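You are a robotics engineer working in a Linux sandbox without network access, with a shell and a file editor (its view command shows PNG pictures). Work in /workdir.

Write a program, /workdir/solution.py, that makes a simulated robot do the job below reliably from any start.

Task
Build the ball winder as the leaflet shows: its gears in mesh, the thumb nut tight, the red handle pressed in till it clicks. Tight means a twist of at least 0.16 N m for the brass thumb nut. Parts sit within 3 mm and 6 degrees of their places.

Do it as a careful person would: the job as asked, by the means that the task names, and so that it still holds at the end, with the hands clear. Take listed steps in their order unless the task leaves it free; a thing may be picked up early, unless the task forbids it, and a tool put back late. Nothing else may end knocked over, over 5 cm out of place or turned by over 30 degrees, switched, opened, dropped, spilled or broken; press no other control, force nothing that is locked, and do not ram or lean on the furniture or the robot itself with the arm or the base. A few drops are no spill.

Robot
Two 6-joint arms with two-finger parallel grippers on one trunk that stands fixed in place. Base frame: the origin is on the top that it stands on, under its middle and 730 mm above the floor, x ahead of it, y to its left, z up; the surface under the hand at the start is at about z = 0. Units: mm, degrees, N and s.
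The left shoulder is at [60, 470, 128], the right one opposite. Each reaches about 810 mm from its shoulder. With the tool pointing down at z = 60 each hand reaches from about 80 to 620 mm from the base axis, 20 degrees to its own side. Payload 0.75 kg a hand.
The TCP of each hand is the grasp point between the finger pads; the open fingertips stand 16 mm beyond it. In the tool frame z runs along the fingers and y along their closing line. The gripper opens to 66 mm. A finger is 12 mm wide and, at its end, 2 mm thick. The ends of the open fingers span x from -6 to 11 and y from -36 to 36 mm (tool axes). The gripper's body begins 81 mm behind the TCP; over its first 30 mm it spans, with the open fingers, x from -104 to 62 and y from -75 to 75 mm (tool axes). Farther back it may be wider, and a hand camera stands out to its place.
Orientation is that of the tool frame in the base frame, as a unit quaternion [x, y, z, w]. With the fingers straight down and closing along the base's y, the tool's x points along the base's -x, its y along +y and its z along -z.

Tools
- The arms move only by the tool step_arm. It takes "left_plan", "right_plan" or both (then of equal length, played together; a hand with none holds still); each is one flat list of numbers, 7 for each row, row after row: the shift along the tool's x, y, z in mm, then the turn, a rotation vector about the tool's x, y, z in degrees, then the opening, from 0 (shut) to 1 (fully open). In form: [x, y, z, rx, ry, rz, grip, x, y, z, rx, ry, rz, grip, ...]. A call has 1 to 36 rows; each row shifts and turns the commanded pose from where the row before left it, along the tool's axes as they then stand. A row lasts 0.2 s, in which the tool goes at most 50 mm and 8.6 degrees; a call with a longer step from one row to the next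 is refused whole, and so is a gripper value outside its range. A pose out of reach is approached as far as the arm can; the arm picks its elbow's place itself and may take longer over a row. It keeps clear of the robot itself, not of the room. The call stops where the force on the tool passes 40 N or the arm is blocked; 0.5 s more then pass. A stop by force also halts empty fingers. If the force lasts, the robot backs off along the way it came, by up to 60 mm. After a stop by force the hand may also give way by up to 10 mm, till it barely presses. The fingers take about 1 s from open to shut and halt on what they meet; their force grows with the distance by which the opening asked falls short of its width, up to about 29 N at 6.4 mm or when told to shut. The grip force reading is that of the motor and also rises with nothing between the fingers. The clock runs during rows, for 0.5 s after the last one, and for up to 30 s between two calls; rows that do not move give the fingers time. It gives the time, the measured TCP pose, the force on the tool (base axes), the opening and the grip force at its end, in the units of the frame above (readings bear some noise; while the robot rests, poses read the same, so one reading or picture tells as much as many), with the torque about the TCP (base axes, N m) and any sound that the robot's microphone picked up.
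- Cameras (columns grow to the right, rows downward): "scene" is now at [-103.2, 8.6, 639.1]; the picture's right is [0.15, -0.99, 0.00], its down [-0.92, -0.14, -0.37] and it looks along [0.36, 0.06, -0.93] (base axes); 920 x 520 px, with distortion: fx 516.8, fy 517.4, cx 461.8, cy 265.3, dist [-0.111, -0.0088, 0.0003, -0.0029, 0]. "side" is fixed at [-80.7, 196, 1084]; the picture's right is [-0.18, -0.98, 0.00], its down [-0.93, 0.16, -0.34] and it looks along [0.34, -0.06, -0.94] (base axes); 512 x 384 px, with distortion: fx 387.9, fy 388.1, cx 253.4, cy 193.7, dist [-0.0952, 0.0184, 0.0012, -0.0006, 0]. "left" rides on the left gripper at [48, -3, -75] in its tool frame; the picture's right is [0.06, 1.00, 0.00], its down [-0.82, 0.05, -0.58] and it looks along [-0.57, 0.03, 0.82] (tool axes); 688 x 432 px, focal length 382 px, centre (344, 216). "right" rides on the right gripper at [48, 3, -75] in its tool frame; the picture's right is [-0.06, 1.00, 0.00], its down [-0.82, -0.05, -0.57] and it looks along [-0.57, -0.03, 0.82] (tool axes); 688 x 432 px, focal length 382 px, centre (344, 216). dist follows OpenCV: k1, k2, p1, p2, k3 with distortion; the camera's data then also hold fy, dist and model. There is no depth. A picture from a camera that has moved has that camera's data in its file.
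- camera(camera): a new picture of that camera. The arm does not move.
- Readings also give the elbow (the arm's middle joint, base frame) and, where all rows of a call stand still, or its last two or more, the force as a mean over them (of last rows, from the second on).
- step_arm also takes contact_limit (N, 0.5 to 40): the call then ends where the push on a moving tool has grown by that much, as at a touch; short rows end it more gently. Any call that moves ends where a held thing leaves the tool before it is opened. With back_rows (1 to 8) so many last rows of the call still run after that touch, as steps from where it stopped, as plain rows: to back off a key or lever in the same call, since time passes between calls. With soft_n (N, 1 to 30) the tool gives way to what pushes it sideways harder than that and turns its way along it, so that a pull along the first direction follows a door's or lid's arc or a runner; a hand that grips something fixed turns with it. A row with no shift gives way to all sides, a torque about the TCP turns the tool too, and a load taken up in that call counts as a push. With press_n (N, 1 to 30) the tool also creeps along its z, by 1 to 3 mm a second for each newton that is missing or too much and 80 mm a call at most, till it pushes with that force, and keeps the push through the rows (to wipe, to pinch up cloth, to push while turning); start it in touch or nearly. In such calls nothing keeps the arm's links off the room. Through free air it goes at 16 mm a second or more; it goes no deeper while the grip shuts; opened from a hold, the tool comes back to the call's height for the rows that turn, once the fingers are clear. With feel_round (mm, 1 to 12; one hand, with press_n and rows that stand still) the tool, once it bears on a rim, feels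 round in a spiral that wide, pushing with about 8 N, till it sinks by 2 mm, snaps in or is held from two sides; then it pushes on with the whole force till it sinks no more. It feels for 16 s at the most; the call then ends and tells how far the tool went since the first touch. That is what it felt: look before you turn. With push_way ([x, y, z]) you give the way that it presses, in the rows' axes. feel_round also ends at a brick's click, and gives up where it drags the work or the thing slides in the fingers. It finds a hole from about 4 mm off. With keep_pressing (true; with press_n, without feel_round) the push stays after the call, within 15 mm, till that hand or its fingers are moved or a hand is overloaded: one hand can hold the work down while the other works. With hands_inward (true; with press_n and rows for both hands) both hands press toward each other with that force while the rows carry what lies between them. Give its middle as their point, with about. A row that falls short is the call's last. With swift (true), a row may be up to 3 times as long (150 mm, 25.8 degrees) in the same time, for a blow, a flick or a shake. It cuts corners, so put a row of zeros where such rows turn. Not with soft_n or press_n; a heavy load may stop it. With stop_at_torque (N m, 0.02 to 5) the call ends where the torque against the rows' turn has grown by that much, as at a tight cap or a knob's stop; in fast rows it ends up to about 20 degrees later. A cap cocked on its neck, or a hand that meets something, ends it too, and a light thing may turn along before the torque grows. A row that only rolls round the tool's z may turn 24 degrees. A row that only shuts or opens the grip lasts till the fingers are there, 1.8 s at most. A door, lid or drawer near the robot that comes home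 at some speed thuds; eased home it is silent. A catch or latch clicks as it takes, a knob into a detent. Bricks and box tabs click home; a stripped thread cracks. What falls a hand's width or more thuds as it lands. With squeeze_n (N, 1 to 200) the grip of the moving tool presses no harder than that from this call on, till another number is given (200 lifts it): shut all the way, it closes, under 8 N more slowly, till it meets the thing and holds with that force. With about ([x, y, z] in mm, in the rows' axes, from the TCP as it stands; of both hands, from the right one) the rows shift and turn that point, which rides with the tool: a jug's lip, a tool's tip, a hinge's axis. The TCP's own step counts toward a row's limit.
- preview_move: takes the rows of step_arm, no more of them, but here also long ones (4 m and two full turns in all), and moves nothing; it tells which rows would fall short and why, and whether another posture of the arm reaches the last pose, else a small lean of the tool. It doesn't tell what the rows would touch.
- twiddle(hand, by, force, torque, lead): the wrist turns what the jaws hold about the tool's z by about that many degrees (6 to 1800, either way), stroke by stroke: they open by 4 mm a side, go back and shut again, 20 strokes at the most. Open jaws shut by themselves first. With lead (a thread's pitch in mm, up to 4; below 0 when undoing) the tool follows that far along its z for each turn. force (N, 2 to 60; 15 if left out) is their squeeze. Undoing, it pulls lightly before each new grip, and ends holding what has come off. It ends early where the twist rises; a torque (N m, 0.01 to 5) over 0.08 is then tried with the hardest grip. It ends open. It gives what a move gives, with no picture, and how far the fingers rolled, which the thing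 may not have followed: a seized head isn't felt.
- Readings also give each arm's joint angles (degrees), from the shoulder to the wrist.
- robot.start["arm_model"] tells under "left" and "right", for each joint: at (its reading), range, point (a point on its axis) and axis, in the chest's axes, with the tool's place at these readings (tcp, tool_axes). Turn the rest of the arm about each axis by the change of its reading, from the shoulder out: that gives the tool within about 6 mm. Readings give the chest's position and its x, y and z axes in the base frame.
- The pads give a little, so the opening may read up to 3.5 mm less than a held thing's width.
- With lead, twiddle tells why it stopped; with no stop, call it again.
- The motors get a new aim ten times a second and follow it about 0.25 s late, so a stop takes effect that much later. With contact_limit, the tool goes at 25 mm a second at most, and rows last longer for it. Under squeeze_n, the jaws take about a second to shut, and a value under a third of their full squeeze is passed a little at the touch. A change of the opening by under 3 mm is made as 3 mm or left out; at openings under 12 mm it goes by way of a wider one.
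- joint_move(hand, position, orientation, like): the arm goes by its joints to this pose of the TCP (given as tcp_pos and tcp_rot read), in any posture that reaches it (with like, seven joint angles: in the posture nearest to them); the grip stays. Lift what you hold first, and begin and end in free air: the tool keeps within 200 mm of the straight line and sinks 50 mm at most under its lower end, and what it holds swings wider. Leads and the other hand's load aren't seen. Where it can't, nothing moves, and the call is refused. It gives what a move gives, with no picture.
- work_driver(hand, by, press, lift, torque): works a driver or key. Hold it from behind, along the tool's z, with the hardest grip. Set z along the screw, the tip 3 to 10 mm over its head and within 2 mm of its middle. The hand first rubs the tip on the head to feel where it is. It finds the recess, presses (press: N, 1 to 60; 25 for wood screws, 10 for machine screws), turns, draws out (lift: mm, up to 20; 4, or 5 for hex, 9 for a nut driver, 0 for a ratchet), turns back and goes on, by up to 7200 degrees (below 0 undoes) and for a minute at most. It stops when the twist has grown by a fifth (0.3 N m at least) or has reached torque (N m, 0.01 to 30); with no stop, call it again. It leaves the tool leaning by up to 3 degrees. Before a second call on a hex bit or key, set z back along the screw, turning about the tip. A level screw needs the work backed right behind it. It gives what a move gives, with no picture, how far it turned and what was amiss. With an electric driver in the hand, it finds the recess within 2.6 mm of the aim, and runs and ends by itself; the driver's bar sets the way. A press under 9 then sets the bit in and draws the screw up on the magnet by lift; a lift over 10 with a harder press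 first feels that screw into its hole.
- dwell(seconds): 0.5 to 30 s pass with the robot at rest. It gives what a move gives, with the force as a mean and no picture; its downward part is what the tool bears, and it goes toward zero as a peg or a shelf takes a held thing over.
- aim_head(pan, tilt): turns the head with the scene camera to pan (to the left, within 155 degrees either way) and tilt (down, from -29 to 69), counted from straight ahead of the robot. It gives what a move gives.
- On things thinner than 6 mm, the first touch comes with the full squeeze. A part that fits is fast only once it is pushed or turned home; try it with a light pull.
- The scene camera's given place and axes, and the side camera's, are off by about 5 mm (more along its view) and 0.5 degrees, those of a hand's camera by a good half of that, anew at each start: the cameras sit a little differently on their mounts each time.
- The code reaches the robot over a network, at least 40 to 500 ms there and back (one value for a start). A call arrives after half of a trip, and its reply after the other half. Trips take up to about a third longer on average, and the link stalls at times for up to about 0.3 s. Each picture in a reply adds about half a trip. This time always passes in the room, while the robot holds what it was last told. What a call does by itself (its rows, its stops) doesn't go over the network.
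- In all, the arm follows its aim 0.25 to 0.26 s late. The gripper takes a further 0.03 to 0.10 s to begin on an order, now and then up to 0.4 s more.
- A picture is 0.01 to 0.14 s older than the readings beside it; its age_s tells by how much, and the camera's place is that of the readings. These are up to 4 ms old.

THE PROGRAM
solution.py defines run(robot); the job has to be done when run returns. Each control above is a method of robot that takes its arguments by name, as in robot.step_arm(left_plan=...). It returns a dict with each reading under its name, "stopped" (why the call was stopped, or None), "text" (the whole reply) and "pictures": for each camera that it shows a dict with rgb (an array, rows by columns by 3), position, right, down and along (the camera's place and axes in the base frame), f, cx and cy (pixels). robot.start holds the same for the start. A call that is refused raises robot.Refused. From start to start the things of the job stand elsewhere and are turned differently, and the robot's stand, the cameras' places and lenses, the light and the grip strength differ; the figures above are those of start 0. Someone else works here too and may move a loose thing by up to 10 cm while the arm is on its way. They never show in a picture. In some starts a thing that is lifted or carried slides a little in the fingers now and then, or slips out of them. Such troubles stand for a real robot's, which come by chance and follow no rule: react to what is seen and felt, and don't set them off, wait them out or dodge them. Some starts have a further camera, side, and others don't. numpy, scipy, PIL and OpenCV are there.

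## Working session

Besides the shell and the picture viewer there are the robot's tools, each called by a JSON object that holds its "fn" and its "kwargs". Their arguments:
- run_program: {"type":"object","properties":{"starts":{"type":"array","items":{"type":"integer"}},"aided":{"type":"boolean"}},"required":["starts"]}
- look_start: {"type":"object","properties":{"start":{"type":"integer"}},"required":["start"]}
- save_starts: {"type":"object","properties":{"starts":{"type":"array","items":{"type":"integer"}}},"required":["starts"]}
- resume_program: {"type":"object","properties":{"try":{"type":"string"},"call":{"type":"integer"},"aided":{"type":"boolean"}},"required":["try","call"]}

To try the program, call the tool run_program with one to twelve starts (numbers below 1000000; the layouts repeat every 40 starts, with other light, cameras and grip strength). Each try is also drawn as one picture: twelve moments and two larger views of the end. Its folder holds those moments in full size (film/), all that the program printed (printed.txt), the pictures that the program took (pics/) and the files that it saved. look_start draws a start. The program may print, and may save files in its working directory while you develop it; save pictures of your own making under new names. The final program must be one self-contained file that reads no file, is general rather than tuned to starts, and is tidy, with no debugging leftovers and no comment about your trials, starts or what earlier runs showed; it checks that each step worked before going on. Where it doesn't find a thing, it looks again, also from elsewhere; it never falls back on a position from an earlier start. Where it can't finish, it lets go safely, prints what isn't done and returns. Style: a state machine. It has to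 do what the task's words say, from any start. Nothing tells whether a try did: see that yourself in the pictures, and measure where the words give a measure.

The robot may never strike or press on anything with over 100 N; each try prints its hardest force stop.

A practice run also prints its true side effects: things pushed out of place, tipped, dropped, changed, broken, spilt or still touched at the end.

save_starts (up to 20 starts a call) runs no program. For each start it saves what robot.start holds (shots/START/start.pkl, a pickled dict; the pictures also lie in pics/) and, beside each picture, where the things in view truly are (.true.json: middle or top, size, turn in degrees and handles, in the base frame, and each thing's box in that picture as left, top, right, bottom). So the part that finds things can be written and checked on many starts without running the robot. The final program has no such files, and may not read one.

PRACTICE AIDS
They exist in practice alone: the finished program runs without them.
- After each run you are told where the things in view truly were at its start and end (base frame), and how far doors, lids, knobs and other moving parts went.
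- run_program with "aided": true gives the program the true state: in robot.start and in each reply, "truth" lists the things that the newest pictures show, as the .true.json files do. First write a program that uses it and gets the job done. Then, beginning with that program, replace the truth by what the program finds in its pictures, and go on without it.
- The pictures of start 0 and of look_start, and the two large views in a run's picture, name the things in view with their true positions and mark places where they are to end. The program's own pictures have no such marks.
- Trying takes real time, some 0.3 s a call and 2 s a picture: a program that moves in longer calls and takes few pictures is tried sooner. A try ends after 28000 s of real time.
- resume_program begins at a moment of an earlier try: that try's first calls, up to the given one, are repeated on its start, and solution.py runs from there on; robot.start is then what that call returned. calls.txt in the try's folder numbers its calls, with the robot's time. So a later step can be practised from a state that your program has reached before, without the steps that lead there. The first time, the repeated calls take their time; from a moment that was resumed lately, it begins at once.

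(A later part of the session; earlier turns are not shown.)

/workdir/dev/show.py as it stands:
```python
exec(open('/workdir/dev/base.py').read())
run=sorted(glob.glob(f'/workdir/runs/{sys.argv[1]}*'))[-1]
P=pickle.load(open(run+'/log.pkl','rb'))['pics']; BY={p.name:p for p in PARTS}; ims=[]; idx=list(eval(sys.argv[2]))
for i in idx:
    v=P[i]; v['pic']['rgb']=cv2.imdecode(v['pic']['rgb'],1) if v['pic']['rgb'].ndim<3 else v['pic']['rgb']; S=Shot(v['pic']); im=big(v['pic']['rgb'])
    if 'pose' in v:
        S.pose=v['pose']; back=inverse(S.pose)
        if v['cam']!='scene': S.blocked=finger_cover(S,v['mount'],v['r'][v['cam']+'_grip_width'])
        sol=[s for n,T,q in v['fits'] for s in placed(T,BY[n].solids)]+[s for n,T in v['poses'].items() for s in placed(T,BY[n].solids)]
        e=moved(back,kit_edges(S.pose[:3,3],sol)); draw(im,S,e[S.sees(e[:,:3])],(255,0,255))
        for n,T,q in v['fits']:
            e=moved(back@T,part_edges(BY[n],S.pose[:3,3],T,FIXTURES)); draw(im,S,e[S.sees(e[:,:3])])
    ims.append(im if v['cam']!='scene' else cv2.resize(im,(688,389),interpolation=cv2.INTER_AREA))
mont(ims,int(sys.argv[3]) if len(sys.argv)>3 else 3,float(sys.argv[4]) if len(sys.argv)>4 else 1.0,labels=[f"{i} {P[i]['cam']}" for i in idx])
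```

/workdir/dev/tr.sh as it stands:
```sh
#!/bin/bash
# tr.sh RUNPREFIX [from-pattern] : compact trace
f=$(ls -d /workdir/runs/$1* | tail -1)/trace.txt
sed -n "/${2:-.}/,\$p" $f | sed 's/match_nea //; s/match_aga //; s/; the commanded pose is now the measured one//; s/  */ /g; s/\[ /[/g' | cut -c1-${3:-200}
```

```bash
cd /workdir && python dev/show.py 016_start2 "[59,60,61,62,63,65]" 3 0.85; ls runs/016_start2/film
```

```text
00_0s.png
01_34s.png
02_82s.png
03_115s.png
04_160s.png
05_212s.png
06_332s.png
07_453s.png
08_572s.png
09_671s.png
10_806s.png
11_906s.png
```

View /workdir/view/a.png

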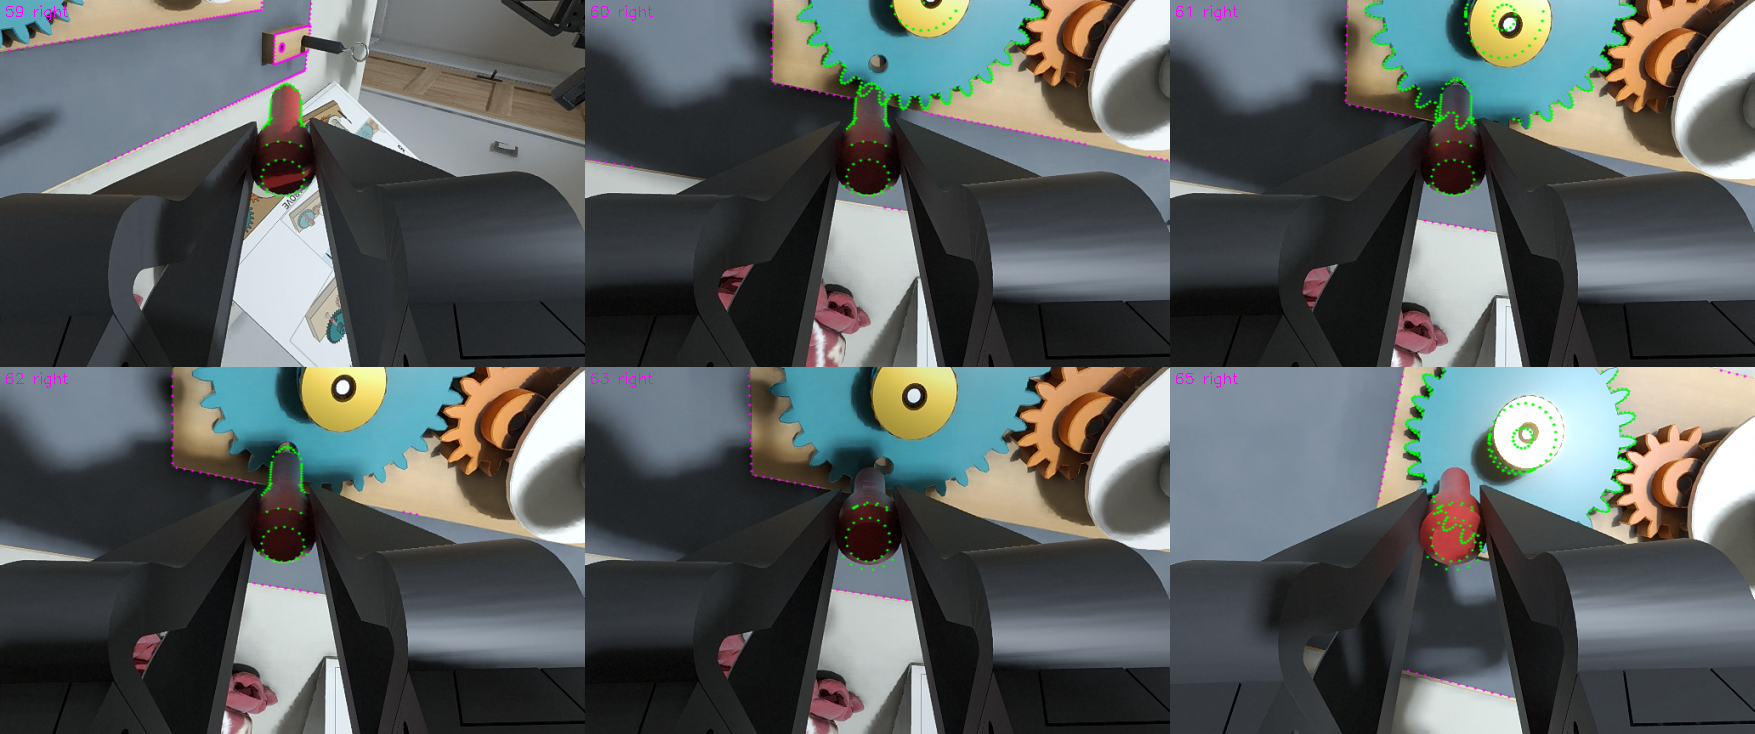

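```bash
cd /workdir && dev/tr.sh 016_start4 "== survey .41" 120 | grep -v "find_part [cthy]\|^ *$\|overview\|== route\|settle" | sed -n 1,62p; dev/tr.sh 016_start3 "== hand_over .219" 120 | sed -n 1,8p;  dev/tr.sh 016_start3 "== approach .264" 120 | grep -v "settle\|== route"| sed -n 1,48p
```

```text
== hand_over [219] t=382.7 real=474 handle left
 [221] pic 58 l d=1.4/0.4 at [73. -26.5 177. ] w 10.9
 handle q0.77 [68. -11.1 150.7] tilt 46.1 yaw 32.8
 [223] settle 0x True [0.5 -0.1 -0.1]
 [224] pic 59 r d=1.3/0.3 at [102. -85.1 226.4] w 45.4
 handle q0.30 [71.5 -18.1 152.7] tilt 44.6 yaw 33.6
 SETBACK the right hand does not see the handle
== recover [224] t=396.1 real=489 handle left
== approach [264] t=461.5 real=581 yarn guide left
 [266] pic 71 l d=0.4/0.1 at [102.9 239.6 149.5] w 32.9
 yarn guide q0.62 [105.1 245.2 11.2] tilt 0.3 yaw 1.1
 [269] pic 72 l d=0.6/0.1 at [105.6 245.4 91.8] w 32.9
 yarn guide q0.64 [104.3 245.1 12. ] tilt 0.2 yaw -0.2
== take [269] t=467.9 real=587 yarn guide left
 [275] pic 73 l d=0.1/0.0 at [102.8 245.2 100. ] w 12.4
 yarn guide q0.43 [100.1 245.6 39.1] tilt 0.4 yaw 0.6
== align [275] t=474.7 real=594 yarn guide left
 [277] pic 74 l d=0.4/0.1 at [3.5 119.6 114.3] w 12.4
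 yarn guide q0.35 [1.8 120. 53.5] tilt 0.8 yaw 1.2
 [279] pic 75 l LOOSE d=0.0/0.0 at [2.9 118.9 103.1] w 12.4
 yarn guide q0.28 [-1.2 119.6 42.2] tilt 1.4 yaw -0.7
== enter [280] t=481.1 real=602 yarn guide left
 [281] glide to [0. 120. 31.] miss [-0. -1.4 7.2] [-0.5 0. -0.1] F [1.9, -1.8, 18.4]
 [282] glide to [0. 120. 35.2] miss [-0.2 -2.3 2.9] [-1.1 -0.2 -0.2] F [2.3, -3.7, 25.7]
 [283] glide to [0. 120. 35.1] miss [-0.3 -1.8 2.9] [-0.4 0.1 -0.2] F [-2.0, 9.1, 14.1]
 [284] glide to [0. 120. 35.] miss [-0.4 -2. 2.4] [-0.5 0. -0.2] F [0.4, 1.9, 26.0]
 [285] pic 76 l LOOSE d=0.0/0.0 at [2.2 118.3 98.4] w 12.4
 yarn guide q0.52 [-0.5 119.2 36.1] tilt 0.5 yaw -3.2
 [286 t=502.1] step_arm {'press_n': 6, 'feel_round': 4} the left tool went since the first touch: [6.6, 6.4, -3.1]
 [286] push (6,) {'feel_round': 4} tcp [8.9 124.7 95.5] tilt 1.5 F [-3.7, 8.9, 8.3] T [-0.24, 0.09, 0.03]
 [287] pic 77 l d=0.1/0.0 at [8.9 124.7 95.4] w 12.4
 yarn guide q0.33 [5.9 127.2 34.3] tilt 2.0 yaw -4.0
 SETBACK the yarn guide does not go in
== recover [287] t=502.1 real=642 yarn guide left
 [289] pic 78 l d=0.1/0.0 at [9.6 124.7 109.5] w 12.4
 yarn guide q0.31 [6.1 128.8 48.4] tilt 3.4 yaw -4.7
== align [289] t=503.9 real=645 yarn guide left
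 [291] pic 79 l d=0.1/0.0 at [2.2 119.1 115.7] w 12.4
 yarn guide q0.34 [-0.6 119.2 55.1] tilt 0.5 yaw -0.2
 [293] pic 80 l LOOSE d=0.0/0.0 at [2.5 120.3 105.8] w 12.4
 yarn guide q0.36 [-1.2 119.8 45.8] tilt 0.7 yaw -0.9
== enter [299] t=514.2 real=656 yarn guide left
 [300] glide to [0. 120. 31.] miss [-0.4 -3.3 4. ] [-1.1 0. 0. ] F [1.7, 0.2, 16.0]
 [301] glide to [0. 120. 32.] miss [-0.6 -1.5 2.9] [-0.6 -0.2 -0.7] F [-0.8, 5.9, 10.9]
 [302] glide to [0. 120. 31.9] miss [-1. -1.5 2.9] [-0.7 0.2 0.2] F [-1.0, 2.3, 19.2]
 [303] glide to [0. 120. 31.9] miss [-1.3 -1.1 2.9] [-0.6 0.4 0.1] F [-2.1, 5.9, 20.4]
 [304] pic 81 l LOOSE d=0.0/0.0 at [2.9 119.4 94.8] w 12.4
 yarn guide q0.36 [-2. 119.1 34.7] tilt 1.1 yaw 0.8
 [305 t=537.2] step_arm {'press_n': 6, 'feel_round': 7} the left tool went since the first touch: [0.4, -3.8, -9.1] / st
 [305] push (6,) {'feel_round': 7} tcp [3.1 115.6 85.9] tilt 3.6 F [0.6, -1.0, 3.0] T [-0.49, 0.07, 0.01]
 [306] pic 82 l LOOSE d=0.0/0.0 at [3.1 115.6 85.9] w 12.4
 yarn guide q0.47 [-1.4 119.1 25.3] tilt 3.4 yaw 1.0
== press [306] t=537.2 real=700 yarn guide left
 [307] glide to [0. 120. 21.] miss [-0.7 -1.6 3.3] [-0.4 -0. -0.4] F [3.3, -11.7, -0.1]
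 [308] push (10, 8) {'push_way': [0.005926885981981049, 0.00039119165382360603, 0.9999823593402267]} tcp [2.5 118.7 81. 
 [309] push (1, 6) {} tcp [2.5 118.7 81.1] tilt 1.1 F [-0.1, 4.2, 5.1] T [-0.24, 0.08, -0.08]
```

```bash
cd /workdir && ls -la . src dev && wc -l src/* && cat src/0_head.py src/a_geometry.py src/b_edges.py
```

```text
.:
total 40
drwxr-xr-x  9 agent agent 4096 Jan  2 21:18 .
drwxr-xr-x 22 root  root  4096 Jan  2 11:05 ..
drwxr-xr-x  3 agent agent 4096 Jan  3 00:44 dev
drwxr-xr-x  2 agent agent 4096 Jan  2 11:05 pics
drwxr-xr-x 24 agent agent 4096 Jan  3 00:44 runs
drwxr-xr-x 42 agent agent 4096 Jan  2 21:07 shots
-rw-r--r--  1 agent agent  115 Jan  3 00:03 solution.py
drwxr-xr-x  2 agent agent 4096 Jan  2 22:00 src
drwxr-xr-x  3 agent agent 4096 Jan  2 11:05 start0
drwxr-xr-x  2 agent agent 4096 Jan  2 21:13 view

dev:
total 27144
drwxr-xr-x 3 agent agent     4096 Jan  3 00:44 .
drwxr-xr-x 9 agent agent     4096 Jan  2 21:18 ..
drwxr-xr-x 2 agent agent     4096 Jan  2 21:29 __pycache__
-rw-r--r-- 1 agent agent     1514 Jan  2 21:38 an_col.py
-rw-r--r-- 1 agent agent     2057 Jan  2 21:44 an_drift.py
-rw-r--r-- 1 agent agent     1417 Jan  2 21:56 an_fr.py
-rw-r--r-- 1 agent agent     1245 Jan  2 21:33 an_hyst.py
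-rw-r--r-- 1 agent agent      513 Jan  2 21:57 an_leaf.py
-rw-r--r-- 1 agent agent      751 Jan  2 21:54 an_reach.py
-rw-r--r-- 1 agent agent      384 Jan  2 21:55 an_reach2.py
-rw-r--r-- 1 agent agent     1223 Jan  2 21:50 an_tau.py
-rw-r--r-- 1 agent agent     1417 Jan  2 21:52 an_tau2.py
-rw-r--r-- 1 agent agent      583 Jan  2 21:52 an_tau3.py
-rw-r--r-- 1 agent agent     1213 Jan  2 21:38 base.py
-rw-r--r-- 1 agent agent     2399 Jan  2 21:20 cal_finger.py
-rw-r--r-- 1 agent agent     6227 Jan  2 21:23 cal_kit.py
-rw-r--r-- 1 agent agent     2423 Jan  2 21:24 cal_lathe.py
-rw-r--r-- 1 agent agent     4246 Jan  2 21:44 cal_prof.py
-rw-r--r-- 1 agent agent     1369 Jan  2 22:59 cal_ring.py
-rw-r--r-- 1 agent agent      632 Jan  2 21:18 crop.py
-rw-r--r-- 1 agent agent     7009 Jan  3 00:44 dbg.py
-rw-r--r-- 1 agent agent      314 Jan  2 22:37 ed.py
-rw-r--r-- 1 agent agent     2468 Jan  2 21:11 explib.py
-rw-r--r-- 1 agent agent     1100 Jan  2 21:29 kin.py
-rw-r--r-- 1 agent agent 27645153 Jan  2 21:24 kit.pkl
-rw-r--r-- 1 agent agent      453 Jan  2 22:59 lay.py
-rw-r--r-- 1 agent agent      936 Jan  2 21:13 mont.py
-rw-r--r-- 1 agent agent     4501 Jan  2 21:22 mounts.pkl
-rw-r--r-- 1 agent agent     1151 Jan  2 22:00 show.py
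-rwxr-xr-x 1 agent agent      516 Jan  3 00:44 sum.sh
-rw-r--r-- 1 agent agent     1646 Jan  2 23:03 t_plan.py
-rw-r--r-- 1 agent agent     1159 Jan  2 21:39 t_scene.py
-rwxr-xr-x 1 agent agent      267 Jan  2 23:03 tr.sh

src:
total 116
drwxr-xr-x 2 agent agent  4096 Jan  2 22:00 .
drwxr-xr-x 9 agent agent  4096 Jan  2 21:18 ..
-rw-r--r-- 1 agent agent   561 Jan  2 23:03 0_head.py
-rw-r--r-- 1 agent agent  2123 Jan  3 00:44 a_geometry.py
-rw-r--r-- 1 agent agent 10745 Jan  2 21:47 b_edges.py
-rw-r--r-- 1 agent agent  8865 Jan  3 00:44 c_things.py
-rw-r--r-- 1 agent agent 11433 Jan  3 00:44 d_sight.py
-rw-r--r-- 1 agent agent  5657 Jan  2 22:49 e_arm.py
-rw-r--r-- 1 agent agent 10922 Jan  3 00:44 f_hand.py
-rw-r--r-- 1 agent agent  4388 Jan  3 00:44 g_bench.py
-rw-r--r-- 1 agent agent 12090 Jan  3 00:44 h_plans.py
-rw-r--r-- 1 agent agent 21547 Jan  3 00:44 i_job.py
   17 src/0_head.py
   79 src/a_geometry.py
  217 src/b_edges.py
  173 src/c_things.py
  228 src/d_sight.py
  104 src/e_arm.py
  229 src/f_hand.py
   93 src/g_bench.py
  233 src/h_plans.py
  471 src/i_job.py
 1844 total
"""Builds the ball winder: gear, spindle, crank wheel, thumb nut, handle and yarn guide.

Lengths are in mm and angles in degrees. Poses are 4 x 4 matrices in the kit's frame, whose
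origin lies on the table under the middle of the winder's base, with y along the base.
"""
from collections import namedtuple
from contextlib import suppress
from functools import cached_property

import cv2
import numpy as np
from scipy.linalg import block_diag
from scipy.spatial.transform import Rotation

UP = np.array([0.0, 0.0, 1.0])
FULL_OPENING = 66.0
TIGHT_TWIST = 0.16
# ---------------------------------------------------------------- poses

def unit(v):
    v = np.asarray(v, float)
    return v / np.maximum(np.linalg.norm(v, axis=-1, keepdims=True), 1e-12)


def frame(shift=(0, 0, 0), turn=(0, 0, 0)):
    """A 4 x 4 pose from a shift in mm and a rotation vector in degrees."""
    pose = np.eye(4)
    pose[:3, :3] = cv2.Rodrigues(np.radians(np.asarray(turn, float)))[0]
    pose[:3, 3] = shift
    return pose


def inverse(pose):
    back = np.eye(4)
    back[:3, :3] = pose[:3, :3].T
    back[:3, 3] = -pose[:3, :3].T @ pose[:3, 3]
    return back


def carry(pose, points):
    return np.asarray(points, float) @ pose[:3, :3].T + pose[:3, 3]


def turn_of(pose):
    return Rotation.from_matrix(pose[:3, :3]).as_rotvec(degrees=True)


def twist_of(pose):
    return np.r_[pose[:3, 3], turn_of(pose)]


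def nudged(pose, twist):
    """The pose shifted and turned along its own axes."""
    return pose @ frame(twist[:3], twist[3:])


def shifted(pose, shift):
    """The pose shifted along the outer axes."""
    return frame(shift) @ pose


def raised(pose, level):
    """The pose lifted to a level, if it lies below that."""
    return shifted(pose, max(level - pose[2, 3], 0) * UP)


def backed(pose, distance):
    """The pose drawn back along its own z."""
    return pose @ frame(-distance * UP)


def wrap(angle, period=360.0):
    return (angle + period / 2) % period - period / 2


def bearing(v):
    return float(np.degrees(np.arctan2(v[1], v[0])))


def heading(angle):
    return np.array([np.cos(np.radians(angle)), np.sin(np.radians(angle)), 0.0])


def angle_between(a, b):
    return float(np.degrees(np.arccos(np.clip(unit(a) @ unit(b), -1, 1))))


def swing(a, b):
    """The shortest turn that takes direction a to direction b."""
    return frame(turn=unit(np.cross(a, b)) * angle_between(a, b))


def hand_pose(place, yaw, tilt=0.0, roll=0.0):
    """Fingers down, the hand camera looking towards yaw; tilt lifts its view."""
    return (frame(place, (0, 0, yaw)) @ frame(turn=(0, -tilt, 0))
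            @ frame(turn=(roll, 0, 0)) @ np.diag([-1.0, 1, -1, 1]))
# ---------------------------------------------------------------- outlines
# An outline is an array with a row for each sample of an edge: its point, its
# direction, the way out of the face, and the face's colour against what is
# beside it (all zero: any contrast will do).

ANY = (0.0, 0.0, 0.0)
DARK = (-0.58, -0.58, -0.58)
LIGHT = (0.58, 0.58, 0.58)
WARM = (0.62, 0.15, -0.77)
TEAL = (-0.82, 0.38, 0.44)
RED = (0.82, -0.41, -0.41)
ORANGE = (0.72, -0.05, -0.69)
WHITE = (0.1, 0.4, 0.9)


def samples(points, along, out, tone):
    return np.hstack([np.broadcast_to(np.asarray(column, float), np.shape(points))
                      for column in (points, along, out, tone)])


def line(a, b, out, tone, step=4.0):
    a, b = np.asarray(a, float), np.asarray(b, float)
    count = max(int(np.linalg.norm(b - a) / step), 1)
    share = (np.arange(count)[:, None] + 0.5) / count
    return samples(a + share * (b - a), unit(b - a), out, tone)


def ring(centre, radius, tone, count=24):
    angle = np.arange(count) * 2 * np.pi / count
    out = np.c_[np.cos(angle), np.sin(angle), 0 * angle]
    return samples(np.asarray(centre, float) + radius * out, np.cross(UP, out), out, tone)


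def rectangle(half_x, half_y, z, tone, step=4.0):
    corners = np.array([[half_x, half_y, z], [-half_x, half_y, z],
                        [-half_x, -half_y, z], [half_x, -half_y, z]])
    return np.vstack([line(a, b, unit(np.cross(b - a, UP)), tone, step)
                      for a, b in zip(corners, np.roll(corners, -1, 0))])


def flanks(eye, low, high, tone, step=3.0, axis=(0.0, 0.0)):
    """The two outlines of a cone from low to high, each (radius, z), seen from eye."""
    (r0, z0), (r1, z1) = low, high
    foot = np.array([axis[0], axis[1], 0.0])
    eye = eye - foot
    radius = r0 + (r1 - r0) * (eye[2] - z0) / (z1 - z0)
    distance = np.hypot(eye[0], eye[1])
    if abs(radius) > 0.9 * distance:
        return np.zeros((0, 12))
    spread = np.degrees(np.arccos(radius / distance))
    outs = [heading(bearing(eye) + side * spread) for side in (-1, 1)]
    return np.vstack([line(foot + r0 * out + z0 * UP, foot + r1 * out + z1 * UP, out, tone, step)
                      for out in outs])


def moved(pose, outline):
    turned = outline[:, :9].reshape(-1, 3, 3) @ pose[:3, :3].T
    turned[:, 0] += pose[:3, 3]
    return np.hstack([turned.reshape(-1, 9), outline[:, 9:]])


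class Shot:
    """A picture with its lens; `blocked` marks the pixels that the fingers cover."""

    def __init__(self, picture):
        self.rgb = cv2.GaussianBlur(picture["rgb"].astype(np.float32), (0, 0), 0.7)
        self.height, self.width = self.rgb.shape[:2]
        self.focal = np.array([picture["f"], picture.get("fy", picture["f"])], float)
        self.centre = np.array([picture["cx"], picture["cy"]], float) - 0.5
        self.dist = np.asarray(picture.get("dist", np.zeros(5)), float)
        u, _, v = np.linalg.svd(np.c_[picture["right"], picture["down"], picture["along"]])
        self.pose = frame(picture["position"])
        self.pose[:3, :3] = u @ v
        self.blocked = np.zeros((self.height, self.width), np.uint8)
        self.anchored = False

    def project(self, points):
        """Pixels of points given in the camera's own frame."""
        flat = points[..., :2] / np.maximum(points[..., 2:], 5.0)
        if self.dist.any():
            k1, k2, p1, p2, k3 = self.dist
            x, y = flat[..., 0], flat[..., 1]
            r2 = np.minimum(x * x + y * y, 1.6)
            gain = 1 + r2 * (k1 + r2 * (k2 + r2 * k3))
            flat = np.stack([x * gain + 2 * p1 * x * y + p2 * (r2 + 2 * x * x),
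                             y * gain + p1 * (r2 + 2 * y * y) + 2 * p2 * x * y], -1)
        return flat * self.focal + self.centre

    def pixels(self, points):
        return self.project(carry(inverse(self.pose), points))

    def rays(self, pixels):
        flat = (np.asarray(pixels, float).reshape(-1, 1, 2) - self.centre) / self.focal
        flat = cv2.undistortPoints(flat, np.eye(3), self.dist).reshape(-1, 2)
        return np.c_[flat, np.ones(len(flat))] @ self.pose[:3, :3].T

    def on_level(self, pixels, z):
        rays, eye = self.rays(pixels), self.pose[:3, 3]
        return eye + rays * ((z - eye[2]) / np.minimum(rays[:, 2], -0.05))[:, None]

    def sees(self, points, margin=3):
        u, v = np.round(self.project(points)).astype(int).T
        seen = ((points[:, 2] > 20) & (u >= margin) & (u < self.width - margin)
                & (v >= margin) & (v < self.height - margin))
        seen[seen] = self.blocked[v[seen], u[seen]] == 0
        return seen

    def colours(self, pixels):
        grid = pixels.reshape(len(pixels), -1, 2).astype(np.float32)
        found = cv2.remap(self.rgb, grid, None, cv2.INTER_LINEAR, borderMode=cv2.BORDER_REPLICATE)
        return found.reshape(pixels.shape[:-1] + (3,))

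    def across(self, outline):
        """Pixels of an outline (camera frame), with the normals that point out of its faces."""
        at = self.project(outline[:, :3])
        along = unit(self.project(outline[:, :3] + 0.1 * outline[:, 3:6]) - at)
        out = self.project(outline[:, :3] + 0.1 * outline[:, 6:9]) - at
        normal = np.c_[along[:, 1], -along[:, 0]]
        return at, normal * np.where(np.sum(normal * out, 1) < 0, -1, 1)[:, None]

    def contrast(self, outline, reach):
        """How well each offset along the normals shows the edge, and the colour steps there."""
        at, normal = self.across(outline)
        steps = np.arange(-reach - 2, reach + 3)[None, :, None]
        track = at[:, None] + steps * normal[:, None]
        side = np.c_[-normal[:, 1], normal[:, 0]][:, None]
        colour = sum(self.colours(track + k * side) for k in (-1.3, 0, 1.3)) / 3
        level = np.log(colour + 10)
        rise = level[:, :-2] - level[:, 2:]
        tone = outline[:, None, 9:]
        score = np.where(tone.any(2), np.sum(rise * tone, 2), 0.6 * np.linalg.norm(rise, axis=2))
        return at, normal, score, colour[:, :-2] - colour[:, 2:]

    def seek(self, outline, reach):
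        """For each sample: the nearest edge's pixel, the normal, and how clear it is (0 to 1)."""
        at, normal, score, steps = self.contrast(outline, reach)
        rows = np.arange(len(at))
        offsets = np.arange(-reach, reach + 1)
        peaks = (score[:, 1:-1] >= score[:, :-2]) & (score[:, 1:-1] >= score[:, 2:])
        best = np.argmax(score[:, 1:-1] * peaks * np.exp(-0.5 * (offsets / (0.7 * reach)) ** 2), 1) + 1
        clear = np.clip((score[rows, best] - 0.025) / 0.06, 0, 1) * peaks[rows, best - 1]
        slope = np.sum(steps * unit(steps[rows, best])[:, None], 2)
        near = np.clip(best[:, None] + np.arange(-1, 2), 1, 2 * reach + 1)
        best = near[rows, np.argmax(slope[rows[:, None], near], 1)]
        before, top, after = (slope[rows, best + k] for k in (-1, 0, 1))
        fine = np.clip(0.5 * (after - before) / np.maximum(2 * top - before - after, 1e-3), -0.7, 0.7)
        return at + (best - reach - 1 + fine)[:, None] * normal, normal, clear

    def best_shift(self, outline, reach):
        """The shift in pixels that lays an outline best on the picture's edges, and its score."""
        outline = outline[::1 + len(outline) // 150]
        at, normal = self.across(outline)
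        offsets = np.arange(-reach, reach + 1, 1 + reach // 12)
        u = np.clip(np.round(at[:, :1]).astype(int) + offsets, 0, self.width - 1)
        v = np.clip(np.round(at[:, 1:]).astype(int) + offsets, 0, self.height - 1)
        slope = self.slope[v[:, :, None], u[:, None, :]]
        weights = (-outline[:, 9:, None] * normal[:, None, :]).reshape(-1, 6).astype(np.float32)
        votes = np.tanh(np.einsum("nvuk,nk->nvu", slope, weights) / 0.1).mean(0)
        votes = votes * (1 - 0.05 * (offsets[:, None] ** 2 + offsets ** 2) / reach ** 2)
        row, column = np.unravel_index(np.argmax(votes), votes.shape)
        return np.array([offsets[column], offsets[row]], float), float(votes[row, column])

    @cached_property
    def slope(self):
        level = cv2.GaussianBlur(np.log(self.rgb + 10), (0, 0), 1.5)
        slope = np.stack([cv2.Sobel(level, cv2.CV_32F, 1, 0), cv2.Sobel(level, cv2.CV_32F, 0, 1)], -1) / 4
        slope[self.blocked > 0] = 0
        return slope.reshape(self.height, self.width, 6)


def slopes(function, x, step=0.05):
    """A function's value at x and its Jacobian."""
    value = function(x)
    return value, np.stack([(function(x + step * e) - value) / step for e in np.eye(len(x))], -1)


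Fit = namedtuple("Fit", "x covariance support count evidence")


def fit_outlines(views, covariance, reaches=(8, 5, 3, 2), search=0):
    """Finds the parameters x (zero before, with this covariance) that lay outlines on edges.

    A view is (shot, place, outline): place(x) is a thing's pose in the camera's frame, and
    outline(pose) gives its unhidden samples. With search, each view is first slid over the picture.
    """
    prior = np.linalg.inv(covariance)
    x = np.zeros(len(prior))
    for reach in ([0] if search else []) + list(reaches):
        rows, misses, clears = [], [], []
        for shot, place, outline in views:
            pose = place(x)
            own = outline(pose)
            own = own[shot.sees(carry(pose, own[:, :3]))]
            if len(own) < 4:
                continue
            at, jacobian = slopes(lambda y: shot.project(carry(place(y), own[:, :3])), x)
            if reach:
                target, normal, clear = shot.seek(moved(pose, own), reach)
                rows.append(np.einsum("ni,nik->nk", normal, jacobian))
                misses.append(np.sum((target - at) * normal, 1))
                clears.append(clear)
            else:
                shift, _ = shot.best_shift(moved(pose, own), search)
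                rows.append(jacobian.reshape(-1, len(x)))
                misses.append(np.tile(shift, len(own)))
                clears.append(np.full(2 * len(own), 1.0 / len(own)))
        if not rows:
            return Fit(x, np.asarray(covariance), 0.0, 0, np.zeros_like(prior))
        rows, misses, clears = np.vstack(rows), np.concatenate(misses), np.concatenate(clears)
        step = np.zeros(len(x))
        for scale in (max(reach, 1) * np.array([1.0, 0.6, 0.4, 0.3, 0.25]) if reach else [1e3]):
            weight = clears / (1 + ((misses - rows @ step) / scale) ** 2) ** 2 / max(reach / 3, 1) ** 2
            evidence = rows.T @ (rows * weight[:, None])
            step = np.linalg.solve(evidence + prior, rows.T @ (weight * misses) - prior @ x)
        x = x + step
    count = float(np.sum(clears * (np.abs(misses - rows @ step) < 1.0)))
    return Fit(x, np.linalg.inv(evidence + prior), count / len(clears), count, evidence)
```

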